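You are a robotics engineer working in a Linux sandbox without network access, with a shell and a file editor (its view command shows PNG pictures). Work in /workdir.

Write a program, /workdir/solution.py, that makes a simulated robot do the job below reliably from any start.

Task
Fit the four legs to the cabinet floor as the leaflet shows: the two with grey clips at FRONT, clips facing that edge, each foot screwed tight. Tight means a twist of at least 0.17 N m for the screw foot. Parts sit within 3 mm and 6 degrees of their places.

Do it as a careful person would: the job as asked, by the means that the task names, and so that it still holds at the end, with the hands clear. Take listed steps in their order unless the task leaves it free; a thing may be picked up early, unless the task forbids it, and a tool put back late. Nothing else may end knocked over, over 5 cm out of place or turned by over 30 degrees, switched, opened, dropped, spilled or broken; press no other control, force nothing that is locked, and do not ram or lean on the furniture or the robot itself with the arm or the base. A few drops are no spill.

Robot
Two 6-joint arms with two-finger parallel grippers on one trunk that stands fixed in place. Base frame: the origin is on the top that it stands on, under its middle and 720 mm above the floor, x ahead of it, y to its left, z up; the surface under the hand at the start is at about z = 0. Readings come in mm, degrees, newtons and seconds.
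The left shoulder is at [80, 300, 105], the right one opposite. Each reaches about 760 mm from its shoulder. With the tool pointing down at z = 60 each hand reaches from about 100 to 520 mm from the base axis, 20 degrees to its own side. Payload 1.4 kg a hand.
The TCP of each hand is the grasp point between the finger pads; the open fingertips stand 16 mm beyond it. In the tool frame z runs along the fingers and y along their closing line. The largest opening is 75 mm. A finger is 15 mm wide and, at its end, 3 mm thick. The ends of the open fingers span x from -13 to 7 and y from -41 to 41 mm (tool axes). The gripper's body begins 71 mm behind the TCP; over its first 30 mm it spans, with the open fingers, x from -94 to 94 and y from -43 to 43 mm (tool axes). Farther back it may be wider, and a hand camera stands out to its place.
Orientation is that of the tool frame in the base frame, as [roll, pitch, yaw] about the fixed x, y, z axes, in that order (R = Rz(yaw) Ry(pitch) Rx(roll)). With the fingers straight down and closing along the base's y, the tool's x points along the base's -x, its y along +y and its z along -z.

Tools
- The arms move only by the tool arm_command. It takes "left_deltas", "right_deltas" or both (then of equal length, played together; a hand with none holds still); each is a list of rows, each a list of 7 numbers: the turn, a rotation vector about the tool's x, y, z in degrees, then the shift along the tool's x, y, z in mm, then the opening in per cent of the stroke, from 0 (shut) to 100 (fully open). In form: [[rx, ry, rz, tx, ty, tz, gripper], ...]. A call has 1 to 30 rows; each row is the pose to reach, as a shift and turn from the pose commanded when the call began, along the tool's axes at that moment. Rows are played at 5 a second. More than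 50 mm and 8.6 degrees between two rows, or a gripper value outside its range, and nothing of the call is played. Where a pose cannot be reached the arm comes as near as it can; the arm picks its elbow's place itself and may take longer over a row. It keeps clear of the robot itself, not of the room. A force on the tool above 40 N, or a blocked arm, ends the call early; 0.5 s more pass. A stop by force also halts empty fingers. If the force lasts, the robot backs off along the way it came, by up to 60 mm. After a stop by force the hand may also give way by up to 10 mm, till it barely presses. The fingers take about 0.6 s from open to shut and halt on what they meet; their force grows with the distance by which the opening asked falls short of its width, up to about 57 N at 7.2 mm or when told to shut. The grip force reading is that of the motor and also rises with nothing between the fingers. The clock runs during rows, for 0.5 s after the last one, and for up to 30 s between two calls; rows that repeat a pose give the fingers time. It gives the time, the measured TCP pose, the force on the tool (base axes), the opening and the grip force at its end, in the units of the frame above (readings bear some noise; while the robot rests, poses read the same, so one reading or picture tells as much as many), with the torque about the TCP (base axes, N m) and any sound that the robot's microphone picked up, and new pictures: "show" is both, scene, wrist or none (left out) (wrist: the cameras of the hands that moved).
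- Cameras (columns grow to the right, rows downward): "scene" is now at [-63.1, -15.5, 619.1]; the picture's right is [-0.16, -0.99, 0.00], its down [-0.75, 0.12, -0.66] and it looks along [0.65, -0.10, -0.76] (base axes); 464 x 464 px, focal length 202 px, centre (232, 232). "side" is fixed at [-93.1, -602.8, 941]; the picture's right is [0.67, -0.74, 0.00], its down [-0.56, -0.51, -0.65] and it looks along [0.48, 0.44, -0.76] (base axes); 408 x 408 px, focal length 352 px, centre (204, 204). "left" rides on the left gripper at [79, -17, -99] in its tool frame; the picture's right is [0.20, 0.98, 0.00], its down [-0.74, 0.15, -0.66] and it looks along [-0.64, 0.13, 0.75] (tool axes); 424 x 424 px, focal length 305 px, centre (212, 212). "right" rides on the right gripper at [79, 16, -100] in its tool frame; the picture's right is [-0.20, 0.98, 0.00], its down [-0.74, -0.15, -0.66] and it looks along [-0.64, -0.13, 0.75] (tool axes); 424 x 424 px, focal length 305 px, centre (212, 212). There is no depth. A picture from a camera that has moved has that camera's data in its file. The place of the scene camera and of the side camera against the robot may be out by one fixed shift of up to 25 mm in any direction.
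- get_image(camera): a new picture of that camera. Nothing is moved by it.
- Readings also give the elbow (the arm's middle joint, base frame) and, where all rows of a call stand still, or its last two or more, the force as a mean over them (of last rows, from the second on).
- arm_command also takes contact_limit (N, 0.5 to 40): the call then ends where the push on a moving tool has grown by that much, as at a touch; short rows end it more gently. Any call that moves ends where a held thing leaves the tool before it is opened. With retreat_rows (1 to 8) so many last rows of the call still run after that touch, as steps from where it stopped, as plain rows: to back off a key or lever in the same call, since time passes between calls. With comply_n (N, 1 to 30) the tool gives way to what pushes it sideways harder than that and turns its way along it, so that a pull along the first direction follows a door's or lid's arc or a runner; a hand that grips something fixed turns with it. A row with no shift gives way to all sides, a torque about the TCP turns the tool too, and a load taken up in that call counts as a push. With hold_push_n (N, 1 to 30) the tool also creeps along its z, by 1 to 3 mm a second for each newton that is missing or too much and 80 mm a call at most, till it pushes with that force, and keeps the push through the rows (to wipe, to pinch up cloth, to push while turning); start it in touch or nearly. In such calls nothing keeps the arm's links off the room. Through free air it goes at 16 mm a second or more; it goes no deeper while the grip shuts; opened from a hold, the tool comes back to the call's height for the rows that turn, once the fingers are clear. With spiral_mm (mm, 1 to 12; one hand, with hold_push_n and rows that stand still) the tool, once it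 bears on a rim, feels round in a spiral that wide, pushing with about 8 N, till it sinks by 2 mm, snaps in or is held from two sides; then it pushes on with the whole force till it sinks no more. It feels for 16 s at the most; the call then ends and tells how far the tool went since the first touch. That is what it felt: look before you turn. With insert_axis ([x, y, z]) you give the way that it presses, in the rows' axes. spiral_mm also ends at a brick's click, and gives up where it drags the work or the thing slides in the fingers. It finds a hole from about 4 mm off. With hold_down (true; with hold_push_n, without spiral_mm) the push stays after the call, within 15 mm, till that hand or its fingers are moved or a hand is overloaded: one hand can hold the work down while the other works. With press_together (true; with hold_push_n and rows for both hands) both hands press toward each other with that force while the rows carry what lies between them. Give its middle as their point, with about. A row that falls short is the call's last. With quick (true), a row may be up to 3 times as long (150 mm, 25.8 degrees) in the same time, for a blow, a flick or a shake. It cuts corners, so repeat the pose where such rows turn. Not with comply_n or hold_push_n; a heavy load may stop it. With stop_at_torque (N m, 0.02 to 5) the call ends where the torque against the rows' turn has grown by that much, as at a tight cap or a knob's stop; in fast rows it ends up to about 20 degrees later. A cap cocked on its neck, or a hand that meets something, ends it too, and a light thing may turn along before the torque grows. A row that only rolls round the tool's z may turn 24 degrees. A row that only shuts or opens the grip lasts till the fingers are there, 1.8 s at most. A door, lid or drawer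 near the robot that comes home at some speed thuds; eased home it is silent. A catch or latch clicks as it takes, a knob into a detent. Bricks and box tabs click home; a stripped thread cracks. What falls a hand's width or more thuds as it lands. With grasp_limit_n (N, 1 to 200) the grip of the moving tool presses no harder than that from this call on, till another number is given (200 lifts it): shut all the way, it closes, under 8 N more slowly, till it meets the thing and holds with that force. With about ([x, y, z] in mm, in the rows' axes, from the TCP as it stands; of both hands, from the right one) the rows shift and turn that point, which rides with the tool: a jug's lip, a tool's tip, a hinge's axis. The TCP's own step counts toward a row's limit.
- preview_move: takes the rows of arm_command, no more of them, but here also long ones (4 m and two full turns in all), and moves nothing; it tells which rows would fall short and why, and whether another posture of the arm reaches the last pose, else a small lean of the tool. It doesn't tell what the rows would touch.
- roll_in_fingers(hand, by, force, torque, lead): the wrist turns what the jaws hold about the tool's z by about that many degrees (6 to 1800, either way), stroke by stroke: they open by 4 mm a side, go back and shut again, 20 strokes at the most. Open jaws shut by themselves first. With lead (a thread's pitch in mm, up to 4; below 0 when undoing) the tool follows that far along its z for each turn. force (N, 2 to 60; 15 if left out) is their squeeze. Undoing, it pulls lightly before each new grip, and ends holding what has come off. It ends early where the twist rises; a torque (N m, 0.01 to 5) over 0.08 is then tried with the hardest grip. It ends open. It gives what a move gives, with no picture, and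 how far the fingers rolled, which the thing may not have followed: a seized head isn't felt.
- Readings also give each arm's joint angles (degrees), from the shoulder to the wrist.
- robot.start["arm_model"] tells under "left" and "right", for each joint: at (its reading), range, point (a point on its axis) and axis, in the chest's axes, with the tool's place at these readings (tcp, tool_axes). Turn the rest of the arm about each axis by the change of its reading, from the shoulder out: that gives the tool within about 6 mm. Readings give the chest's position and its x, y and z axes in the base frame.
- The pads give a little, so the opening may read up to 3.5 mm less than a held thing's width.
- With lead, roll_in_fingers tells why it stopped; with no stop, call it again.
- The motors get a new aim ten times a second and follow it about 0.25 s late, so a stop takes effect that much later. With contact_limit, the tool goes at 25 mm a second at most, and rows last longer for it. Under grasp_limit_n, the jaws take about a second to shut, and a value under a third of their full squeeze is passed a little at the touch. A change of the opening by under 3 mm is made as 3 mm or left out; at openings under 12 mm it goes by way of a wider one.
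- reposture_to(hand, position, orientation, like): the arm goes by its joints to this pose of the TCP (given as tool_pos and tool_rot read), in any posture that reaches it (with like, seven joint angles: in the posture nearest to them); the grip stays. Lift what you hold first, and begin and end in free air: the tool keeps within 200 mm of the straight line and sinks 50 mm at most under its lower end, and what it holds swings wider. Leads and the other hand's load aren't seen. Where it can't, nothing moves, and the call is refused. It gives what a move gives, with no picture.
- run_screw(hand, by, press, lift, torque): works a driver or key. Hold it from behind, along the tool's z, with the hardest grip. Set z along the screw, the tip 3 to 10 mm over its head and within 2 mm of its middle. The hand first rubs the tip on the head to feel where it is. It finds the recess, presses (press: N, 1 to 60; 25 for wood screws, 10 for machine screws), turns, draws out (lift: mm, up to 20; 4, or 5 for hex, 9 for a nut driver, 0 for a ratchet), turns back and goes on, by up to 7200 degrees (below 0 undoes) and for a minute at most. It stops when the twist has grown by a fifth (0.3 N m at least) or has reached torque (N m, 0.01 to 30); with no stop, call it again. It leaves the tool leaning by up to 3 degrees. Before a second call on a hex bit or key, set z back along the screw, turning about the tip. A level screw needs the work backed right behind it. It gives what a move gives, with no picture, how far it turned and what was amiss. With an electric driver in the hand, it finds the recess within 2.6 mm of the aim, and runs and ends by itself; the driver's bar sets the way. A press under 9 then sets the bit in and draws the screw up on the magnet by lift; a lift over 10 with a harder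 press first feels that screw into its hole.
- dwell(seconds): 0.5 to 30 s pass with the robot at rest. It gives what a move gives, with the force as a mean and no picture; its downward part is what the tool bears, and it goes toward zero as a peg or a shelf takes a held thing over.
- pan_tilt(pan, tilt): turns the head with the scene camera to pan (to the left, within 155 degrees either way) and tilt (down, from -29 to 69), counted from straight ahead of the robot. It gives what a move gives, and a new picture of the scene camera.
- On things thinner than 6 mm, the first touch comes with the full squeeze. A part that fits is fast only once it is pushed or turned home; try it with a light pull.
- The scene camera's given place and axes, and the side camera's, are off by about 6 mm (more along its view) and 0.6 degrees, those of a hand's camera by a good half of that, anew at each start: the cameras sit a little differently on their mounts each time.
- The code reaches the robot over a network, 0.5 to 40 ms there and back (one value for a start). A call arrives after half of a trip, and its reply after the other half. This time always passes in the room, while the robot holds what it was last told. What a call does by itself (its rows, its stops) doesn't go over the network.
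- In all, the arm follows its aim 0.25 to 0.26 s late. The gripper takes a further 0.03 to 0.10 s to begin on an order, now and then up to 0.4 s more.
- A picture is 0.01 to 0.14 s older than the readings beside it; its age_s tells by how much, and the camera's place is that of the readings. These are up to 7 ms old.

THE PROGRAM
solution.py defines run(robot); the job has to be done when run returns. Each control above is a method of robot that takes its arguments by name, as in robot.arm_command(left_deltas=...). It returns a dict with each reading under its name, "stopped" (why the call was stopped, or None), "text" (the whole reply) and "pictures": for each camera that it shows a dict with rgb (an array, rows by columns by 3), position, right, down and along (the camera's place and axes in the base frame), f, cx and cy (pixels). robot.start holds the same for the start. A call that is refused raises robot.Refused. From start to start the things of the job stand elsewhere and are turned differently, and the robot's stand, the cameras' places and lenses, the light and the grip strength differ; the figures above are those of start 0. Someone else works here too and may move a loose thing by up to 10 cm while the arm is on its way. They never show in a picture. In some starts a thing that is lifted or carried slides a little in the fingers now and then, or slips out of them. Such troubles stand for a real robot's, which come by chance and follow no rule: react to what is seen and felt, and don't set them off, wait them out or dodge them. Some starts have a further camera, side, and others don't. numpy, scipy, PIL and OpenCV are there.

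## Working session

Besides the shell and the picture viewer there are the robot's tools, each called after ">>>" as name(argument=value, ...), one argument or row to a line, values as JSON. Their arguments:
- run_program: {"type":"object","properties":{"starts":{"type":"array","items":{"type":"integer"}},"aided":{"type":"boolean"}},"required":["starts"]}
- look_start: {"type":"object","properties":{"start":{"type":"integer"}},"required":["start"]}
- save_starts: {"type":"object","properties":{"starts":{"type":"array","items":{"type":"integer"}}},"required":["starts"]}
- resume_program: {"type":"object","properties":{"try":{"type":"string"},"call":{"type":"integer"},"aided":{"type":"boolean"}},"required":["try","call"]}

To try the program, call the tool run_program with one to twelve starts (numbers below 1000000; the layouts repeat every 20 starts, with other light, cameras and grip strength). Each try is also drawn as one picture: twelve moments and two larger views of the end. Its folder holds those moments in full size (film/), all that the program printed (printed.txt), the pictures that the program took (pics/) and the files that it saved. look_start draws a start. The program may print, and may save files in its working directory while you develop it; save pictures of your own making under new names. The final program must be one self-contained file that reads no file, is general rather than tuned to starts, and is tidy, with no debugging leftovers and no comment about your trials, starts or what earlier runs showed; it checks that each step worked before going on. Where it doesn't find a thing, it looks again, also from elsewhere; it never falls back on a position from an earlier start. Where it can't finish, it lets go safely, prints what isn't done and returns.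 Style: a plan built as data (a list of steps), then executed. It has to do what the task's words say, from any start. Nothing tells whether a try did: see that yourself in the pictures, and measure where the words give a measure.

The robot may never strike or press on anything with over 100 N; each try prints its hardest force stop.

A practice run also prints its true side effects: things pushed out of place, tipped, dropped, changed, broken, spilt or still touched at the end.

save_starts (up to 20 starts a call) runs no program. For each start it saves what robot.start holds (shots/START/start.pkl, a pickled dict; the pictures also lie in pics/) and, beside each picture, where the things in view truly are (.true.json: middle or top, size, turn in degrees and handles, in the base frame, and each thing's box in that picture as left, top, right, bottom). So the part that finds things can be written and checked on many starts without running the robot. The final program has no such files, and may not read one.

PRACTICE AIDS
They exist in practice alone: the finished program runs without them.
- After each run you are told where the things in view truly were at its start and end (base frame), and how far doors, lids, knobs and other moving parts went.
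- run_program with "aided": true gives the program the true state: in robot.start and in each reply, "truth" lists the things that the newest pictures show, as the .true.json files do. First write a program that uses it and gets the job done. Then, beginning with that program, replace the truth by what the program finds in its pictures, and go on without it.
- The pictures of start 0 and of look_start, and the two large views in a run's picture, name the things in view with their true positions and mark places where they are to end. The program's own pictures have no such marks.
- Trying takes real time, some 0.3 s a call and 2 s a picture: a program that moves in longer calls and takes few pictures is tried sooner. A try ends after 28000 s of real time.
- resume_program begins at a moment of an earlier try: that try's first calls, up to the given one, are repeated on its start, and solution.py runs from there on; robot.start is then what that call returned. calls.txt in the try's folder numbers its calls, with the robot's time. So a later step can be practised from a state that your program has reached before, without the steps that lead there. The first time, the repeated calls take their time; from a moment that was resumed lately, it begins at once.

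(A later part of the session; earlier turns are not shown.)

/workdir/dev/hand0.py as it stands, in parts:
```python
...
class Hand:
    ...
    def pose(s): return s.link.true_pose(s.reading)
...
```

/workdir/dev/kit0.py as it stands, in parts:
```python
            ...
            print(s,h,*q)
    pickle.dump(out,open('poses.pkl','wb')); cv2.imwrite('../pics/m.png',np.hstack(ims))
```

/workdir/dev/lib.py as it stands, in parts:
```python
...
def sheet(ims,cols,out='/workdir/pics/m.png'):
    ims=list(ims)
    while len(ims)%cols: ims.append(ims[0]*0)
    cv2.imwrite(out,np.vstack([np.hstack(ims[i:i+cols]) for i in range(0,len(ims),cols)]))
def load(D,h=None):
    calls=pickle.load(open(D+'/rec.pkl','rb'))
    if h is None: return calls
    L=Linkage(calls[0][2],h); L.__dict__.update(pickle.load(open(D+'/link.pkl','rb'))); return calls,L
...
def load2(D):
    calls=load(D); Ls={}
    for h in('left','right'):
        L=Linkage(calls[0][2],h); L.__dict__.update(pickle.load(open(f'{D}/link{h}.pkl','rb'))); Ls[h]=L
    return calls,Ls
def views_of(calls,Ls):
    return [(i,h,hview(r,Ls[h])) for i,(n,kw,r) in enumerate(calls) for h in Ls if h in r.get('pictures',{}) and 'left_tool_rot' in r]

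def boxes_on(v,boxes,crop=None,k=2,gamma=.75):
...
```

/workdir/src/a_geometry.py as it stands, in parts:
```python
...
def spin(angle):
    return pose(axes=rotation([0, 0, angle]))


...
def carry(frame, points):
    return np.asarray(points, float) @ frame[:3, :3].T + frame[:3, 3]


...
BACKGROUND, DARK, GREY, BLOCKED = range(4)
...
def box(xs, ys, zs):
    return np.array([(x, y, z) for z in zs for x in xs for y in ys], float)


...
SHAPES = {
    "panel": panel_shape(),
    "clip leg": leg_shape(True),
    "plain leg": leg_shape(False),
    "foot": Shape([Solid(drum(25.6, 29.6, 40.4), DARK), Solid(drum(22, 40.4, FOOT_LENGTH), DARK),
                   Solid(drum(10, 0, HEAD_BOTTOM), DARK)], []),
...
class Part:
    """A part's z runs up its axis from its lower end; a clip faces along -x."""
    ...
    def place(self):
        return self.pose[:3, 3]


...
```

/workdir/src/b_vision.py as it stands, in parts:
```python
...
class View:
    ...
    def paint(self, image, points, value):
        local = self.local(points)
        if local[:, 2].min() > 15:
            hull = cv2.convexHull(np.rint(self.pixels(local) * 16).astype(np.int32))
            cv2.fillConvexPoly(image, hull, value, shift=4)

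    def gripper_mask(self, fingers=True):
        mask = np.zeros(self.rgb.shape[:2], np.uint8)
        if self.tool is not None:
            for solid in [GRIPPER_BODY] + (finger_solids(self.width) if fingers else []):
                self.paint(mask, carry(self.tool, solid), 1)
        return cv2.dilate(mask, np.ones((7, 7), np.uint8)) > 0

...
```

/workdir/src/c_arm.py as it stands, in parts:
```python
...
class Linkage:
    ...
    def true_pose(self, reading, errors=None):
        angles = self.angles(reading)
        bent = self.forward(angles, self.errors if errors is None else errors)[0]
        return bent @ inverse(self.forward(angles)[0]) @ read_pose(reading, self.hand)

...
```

```bash
cd /workdir && D=$(ls -d runs/*_start0 | tail -1) && echo $D && sed -n '/^2[6-9] /,$p' $D/log.txt | cut -c1-260 | tail -28; cat > dev/t3.py <<E
from lib import *
calls,Ls=load2('/workdir/$D')
ims=[]
for i,h,v in views_of(calls,Ls):
    if h=='left' and i>13:
        T=Ls['right'].true_pose(calls[i][2])
        B=[box((-94,94),(-43,43),(-101,-71)),box((-80,-8),(-36,36),(-165,-101))]
        ims.append(boxes_on(v,[carry(T,b) for b in B],(62,60,362,360),1.5,.6))
sheet(ims,3)
E
cd dev; python t3.py
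```

```text
runs/012_start0
27 move t 53.7 at [300.26 299.86 230.55] err [ 0.03  0.17 -0.72] [ 0.26 -0.14  0.55] F [-0.2, -0.3, -0.3] [0.02, -0.03, 0.05] w 74.9 0.0  
28 move t 57.6 at [ 259.59 -299.48  159.62] err [-0.19  0.16  0.53] [-0.41  0.52 -0.38] F [-0.4, -0.1, 0.2] [0.0, 0.01, -0.05] w 74.9 0.1  
29 move t 58.8 at [ 258.01 -331.58   93.81] err [-0.02  0.21 -0.59] [ 0.3  -1.58 -0.02] F [0.9, 0.0, -0.3] [0.01, 0.01, 0.02] w 74.9 0.0  
30 move t 59.7 at [ 258.2  -330.48   66.89] err [ 0.07  0.11 -0.25] [ 0.5  -0.48 23.06] F [0.0, -0.2, 0.9] [0.0, -0.03, 0.03] w 74.9 0.0  right hand out of reach, approached as far as the arm can: row 2 (row 2: the arm would meet the robot's body; short by 21.
31 move t 60.4 at [ 257.71 -330.3    66.36] err [ 0.07  0.11 -0.25] [ 0.01 -0.3  22.54] F [0.5, -0.3, -0.9] [0.03, 0.03, -0.02] w 74.9 0.0  right hand out of reach, approached as far as the arm can: row 1 (row 1: the arm would meet the robot's body; short by 2
32 grip t 61.9 at [ 257.81 -330.19   66.46]  F [-0.4, 0.5, -0.7] [0.01, 0.02, -0.02] w 50.4 57.0  
33 move t 63.0 at [ 257.44 -330.2   152.49] err [-0.15 -0.27  0.07] [-0.27 -0.2  -1.33] F [-0.1, 0.2, -1.9] [0.0, -0.03, -0.03] w 50.4 56.8  
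room 26.94901819919439 [[  -0.76    0.47   -0.45  147.27]
 [   0.4     0.88    0.24 -128.55]
 [   0.52    0.     -0.86   29.99]
 [   0.      0.      0.      1.  ]]
34 move t 64.4 at [ 170.44 -199.54  161.51] err [0.33 0.04 0.42] [0.44 0.46 1.51] F [0.6, -1.2, -1.2] [0.0, -0.02, 0.04] w 50.4 57.0  
35 move t 66.5 at [ 146.58 -130.16   90.09] err [-0.33 -0.25  0.01] [-0.69 -1.61  0.1 ] F [0.9, 0.5, 0.2] [-0.03, -0.02, 0.03] w 50.4 56.8  
36 move t 67.7 at [ 146.71 -128.56   53.98] err [-0.14 -0.11 -0.14] [-0.57 -0.01 11.98] F [-1.1, -0.1, -0.4] [-0.01, 0.03, -0.01] w 50.4 57.4 stopped in row 3 (right hand): the force on the tool passed its limit at 40 N (the readings are from after the stop); 
37 move t 69.6 at [ 145.46 -128.95   54.98] err [ 0.77  0.5  -0.02] [-1.81 -0.4  24.98] F [-0.3, -1.0, 4.3] [-0.1, -0.65, -0.09] w 50.4 57.2 stopped in row 5 (right hand): the force on the tool passed its limit at 55 N (the readings are from after the stop); t
[([420.0, 186.0, 33.0], -90.0, 0, [12.0, 55.0], {}), ([400.0, -330.0, 33.0], -90.0, 0, [12.0, 55.0], {}), ([389.0, 255.0, 33.0], -90.0, 0, [12.0, 55.0], {}), ([125.0, -119.0, 34.0], -117.0, 56, [0.0, 68.0], {})]
38 grip t 70.5 at [ 144.85 -128.94   55.37]  F [1.0, 0.0, -0.3] [0.02, -0.02, -0.06] w 74.9 0.1  stops so far: 2, the hardest at 55 N
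39 move t 71.8 at [ 169.49 -140.93   72.12] err [-0.49  0.18 -0.22] [-0.52 -0.29 -0.73] F [-0.4, -0.3, -0.2] [0.0, 0.03, -0.03] w 74.9 0.0  stops so far: 2, the hardest at 55 N
[([420.0, 186.0, 33.0], -90.0, 0, [12.0, 55.0], {}), ([400.0, -330.0, 33.0], -90.0, 0, [12.0, 55.0], {}), ([389.0, 255.0, 33.0], -90.0, 0, [12.0, 55.0], {}), ([92.0, -93.0, 19.0], -116.0, 60, [-22.0, 61.0], {})]
room 18.855691459817734 [ 131.14 -161.45  103.96]
40 move t 75.4 at [ 131.42 -161.83  104.03] err [-0.23  0.3  -0.17] [ 0.28 -0.38  0.06] F [0.7, 0.3, 0.2] [0.0, 0.03, 0.01] w 74.9 0.0  stops so far: 2, the hardest at 55 N
[([420.0, 186.0, 33.0], -90.0, 0, [12.0, 55.0], {}), ([400.0, -330.0, 33.0], -90.0, 0, [12.0, 55.0], {}), ([389.0, 255.0, 33.0], -90.0, 0, [12.0, 55.0], {}), ([92.0, -93.0, 19.0], -116.0, 60, [-22.0, 61.0], {})]
room 12.751902567982299 [ 129.36 -131.72  108.97]
41 move t 77.7 at [ 130.   -131.59  108.74] err [-0.06 -0.49  0.45] [ 0.64  0.13 -0.23] F [0.0, 0.3, 0.2] [0.02, 0.0, -0.03] w 74.9 0.1  stops so far: 2, the hardest at 55 N
[([420.0, 186.0, 33.0], -90.0, 0, [12.0, 55.0], {}), ([400.0, -330.0, 33.0], -90.0, 0, [12.0, 55.0], {}), ([389.0, 255.0, 33.0], -90.0, 0, [12.0, 55.0], {}), ([92.0, -93.0, 19.0], -116.0, 60, [-22.0, 61.0], {})]
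room 9.258062764886802 [ 162.   -134.75  110.36]
42 move t 79.9 at [ 160.85 -135.85  110.88] err [-0.08  0.15  0.06] [-1.14 -1.11  0.52] F [1.1, -0.2, 0.5] [0.0, -0.01, 0.01] w 74.9 0.0  stops so far: 2, the hardest at 55 N
[([420.0, 186.0, 33.0], -90.0, 0, [12.0, 55.0], {}), ([400.0, -330.0, 33.0], -90.0, 0, [12.0, 55.0], {}), ([389.0, 255.0, 33.0], -90.0, 0, [12.0, 55.0], {}), ([92.0, -93.0, 19.0], -116.0, 60, [-22.0, 61.0], {})]
```

View /workdir/pics/m.png

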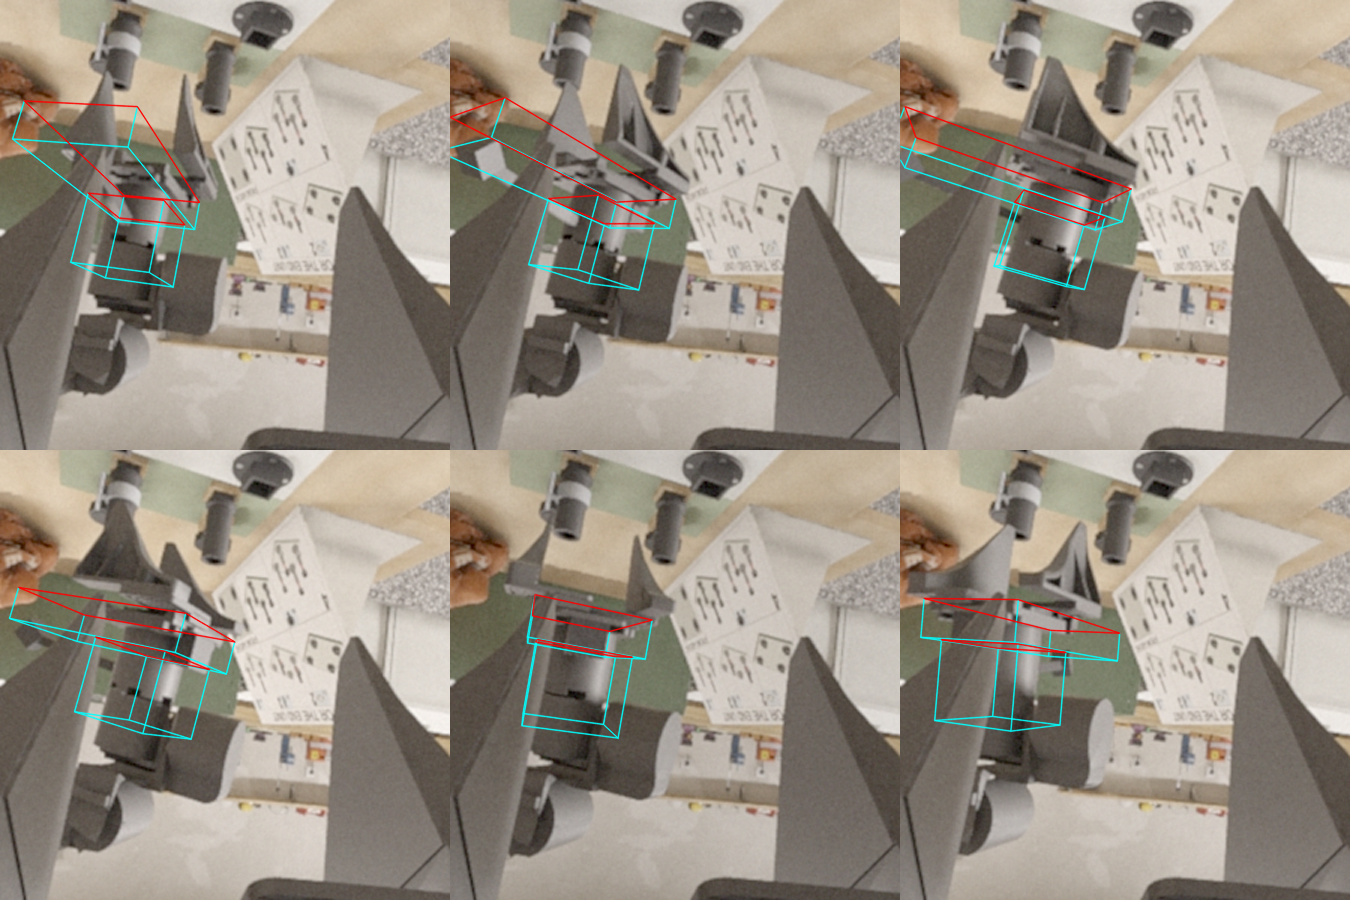

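```bash
cd /workdir && cat >> dev/lib.py <<'E'

NAMES={'cabinet floor panel':'panel','plain leg':'plain leg','plinth clip leg':'clip leg','screw foot':'foot'}
def upright_truth(truth):
    out=[]
    for t in truth:
        k=NAMES.get(t['name'])
        if k and t['tilt']<3:
            S=spin(t['yaw']+90); c=np.array(t['centre'],float)+(k=='clip leg')*4.6*S[:3,0]
            out.append(Part(k,pose((c[0],c[1],0 if k=='panel' else c[2]-(21.3 if k=='foot' else 45)))@S))
    return out
E
cat > dev/t4.py <<'E'
from lib import *
data=[]
for D in sorted(glob.glob('/workdir/runs/01[01]_*')):
    calls,Ls=load2(D); parts=upright_truth(calls[0][2]['truth']); panel=[p for p in parts if p.kind=='panel'][0]
    for hand in('left','right'):
        rows=[]
        for i,h,v in views_of(calls,Ls):
            if h!=hand or i>15: continue
            lab=np.zeros(v.rgb.shape[:2],np.uint8)
            for x in np.arange(100,480,38):
                for y in np.arange(-250,250,50): v.paint(lab,box((x,x+38),(y,y+50),(0,0.1))+[0,panel.place[1]+75,0],1)
            for x in np.arange(-132,132,33):
                for y in np.arange(-285,355,40): v.paint(lab,carry(panel.pose,box((x,x+33),(y,y+40),(0,12))),2)
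            for x in np.arange(-120,120,40):
                for y in np.arange(-132,132,44): v.paint(lab,carry(panel.pose,box((x,x+40),(y,y+44),(12,30))),3)
            for p in sorted(parts,key=lambda p:p.kind!='panel'):
                for s in SHAPES[p.kind].solids: v.paint(lab,carry(p.pose,s.corners),(6 if p.kind=='panel' else 4) if s.tone==DARK else 5)
            lab[v.gripper_mask()]=0
            er=np.where(cv2.erode(lab,np.ones((5,5),np.uint8))==cv2.dilate(lab,np.ones((5,5),np.uint8)),lab,0)
            med=[np.median(v.rgb[er==k],0) if (er==k).sum()>50 else np.zeros(3)*np.nan for k in range(1,6)]
            rows.append(np.r_[np.concatenate(med),np.percentile(v.rgb[er==4][:,1],[10,90]) if (er==4).sum()>50 else [np.nan]*2,np.percentile(v.rgb[er==2][:,1],[5,50])if (er==2).sum()>50 else [np.nan]*2])
            data.append((D,h,i,v.rgb.astype(np.uint8),er))
        rows=np.array(rows); print(D[-6:],hand[0],np.nanmedian(rows,0).round().astype(int),'panelG range',np.nanmin(rows[:,7]),np.nanmax(rows[:,7]))
pickle.dump(data,open('/workdir/dev/pix.pkl','wb'))
E
cd dev; python t4.py 2>&1 | grep -v Warn
```

```text
start1 l [175 144 106 143 135 103 224 216 204  58  50  44 120 108  94  29 121  85 135] panelG range 203.0 241.0
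start1 r [146 124  90 124 123  94 203 202 192  45  40  33 113 106  95  20  90  80 123] panelG range 195.0 219.0
start2 l [140 118  90 100  94  74 182 176 172  33  30  25  70  66  60  14  69  56  94] panelG range 157.0 186.0
start2 r [125 108  80 106 106  82 182 181 174  31  29  25  75  72  66  12  50  58 106] panelG range 140.0 192.0
start3 l [164 144 107 139 146 117 226 230 223  50  47  39  92  92  77  20 100  52 146] panelG range 219.0 247.0
start3 r [139 117  86 116 119  94 194 190 185  34  30  24  71  66  55   8  64  37 119] panelG range 182.0 210.0
start4 l [169 149 112 114 117  89 204 201 190  41  38  32  86  84  72  15  84  67 117] panelG range 194.0 213.0
start4 r [154 134  98 124 122  92 195 192 181  39  36  29  86  83  73  16  75  74 122] panelG range 184.0 223.0
start5 l [114  95  65  82  82  57 154 150 138  30  26  20  68  64  53  11  69  45  82] panelG range 143.0 157.0
start5 r [142 118  82 118 120  90 217 214 202  40  36  30  85  82  73  14  76  66 120] panelG range 192.0 233.0
start6 l [128 100  69  93  84  61 166 154 142  32  25  19  74  64  52   5  69  46  84] panelG range 148.0 172.0
start6 r [126 102  71 103  99  72 184 179 169  32  28  22  84  76  66  10  54  57  99] panelG range 162.0 191.0
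start7 l [148 131 102 122 123 100 191 192 188  44  41  36  79  77  66  11  84  55 123] panelG range 184.0 194.0
start7 r [172 160 126 134 145 118 218 229 225  45  44  38  90  94  86  24  86  84 145] panelG range 206.0 248.0
start8 l [132 108  79  89  89  67 166 156 146  27  23  18  78  72  64  11  54  46  89] panelG range 146.0 181.0
start8 r [130 112  80 108 110  84 191 191 180  31  28  24  58  56  50  12  64  62 110] panelG range 186.0 208.0
start9 l [144 126 100 105 105  80 184 182 178  32  30  27  76  74  66   6  84  58 105] panelG range 172.0 187.0
start9 r [142 122  94 116 121 100 201 199 195  36  35  31  90  89  82  13  79  74 121] panelG range 182.0 209.0
```

```bash
cd /workdir && cat > dev/t5.py <<'E'
from lib import *
data=pickle.load(open('pix.pkl','rb')); white={}
for D,h,i,rgb,er in data:
    if (er==3).sum()>500: white.setdefault((D,h),[]).append(np.median(rgb[er==3],0))
white={k:np.median(v,0) for k,v in white.items()}
rng=np.random.default_rng(0); X=[];Y=[]
def feats(c):
    m=c.mean(-1); a=(c[...,0]-c[...,1])/(m+.1); b=(c[...,2]-c[...,1])/(m+.1); return np.stack([m,a,b],-1)
for D,h,i,rgb,er in data:
    f=feats(cv2.GaussianBlur(rgb.astype(np.float32),(0,0),1)/white[D,h])
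    for k in range(1,7):
        p=f[er==k]
        if len(p): X.append(p[rng.integers(len(p),size=min(300,len(p)))]); Y+=[k]*len(X[-1])
X=np.vstack(X);Y=np.array(Y)
im=np.full((600,1200,3),255,np.uint8); col={1:(0,140,255),2:(0,180,0),3:(255,0,0),4:(0,0,0),5:(255,0,255),6:(90,90,90)}
for j in rng.permutation(len(X))[:40000]:
    m,a,b=X[j]
    cv2.circle(im,(int(m*500),int(400-a*1200)),1,col[Y[j]],-1); cv2.circle(im,(600+int(m*500),int(150-b*1200)),1,col[Y[j]],-1)
for m in np.arange(0,1.2,.1):
    for o in(0,600): cv2.putText(im,f'{m:.1f}',(o+int(m*500),595),0,.4,(0,0,255))
for a in np.arange(-.3,.35,.05): cv2.putText(im,f'{a:.2f}',(0,int(400-a*1200)),0,.4,(0,0,255)); cv2.putText(im,f'{a:.2f}',(590,int(150-a*1200)),0,.4,(0,0,255))
cv2.imwrite('../pics/m.png',im)
E
cd dev; python t5.py
```

```text
(no output)
```

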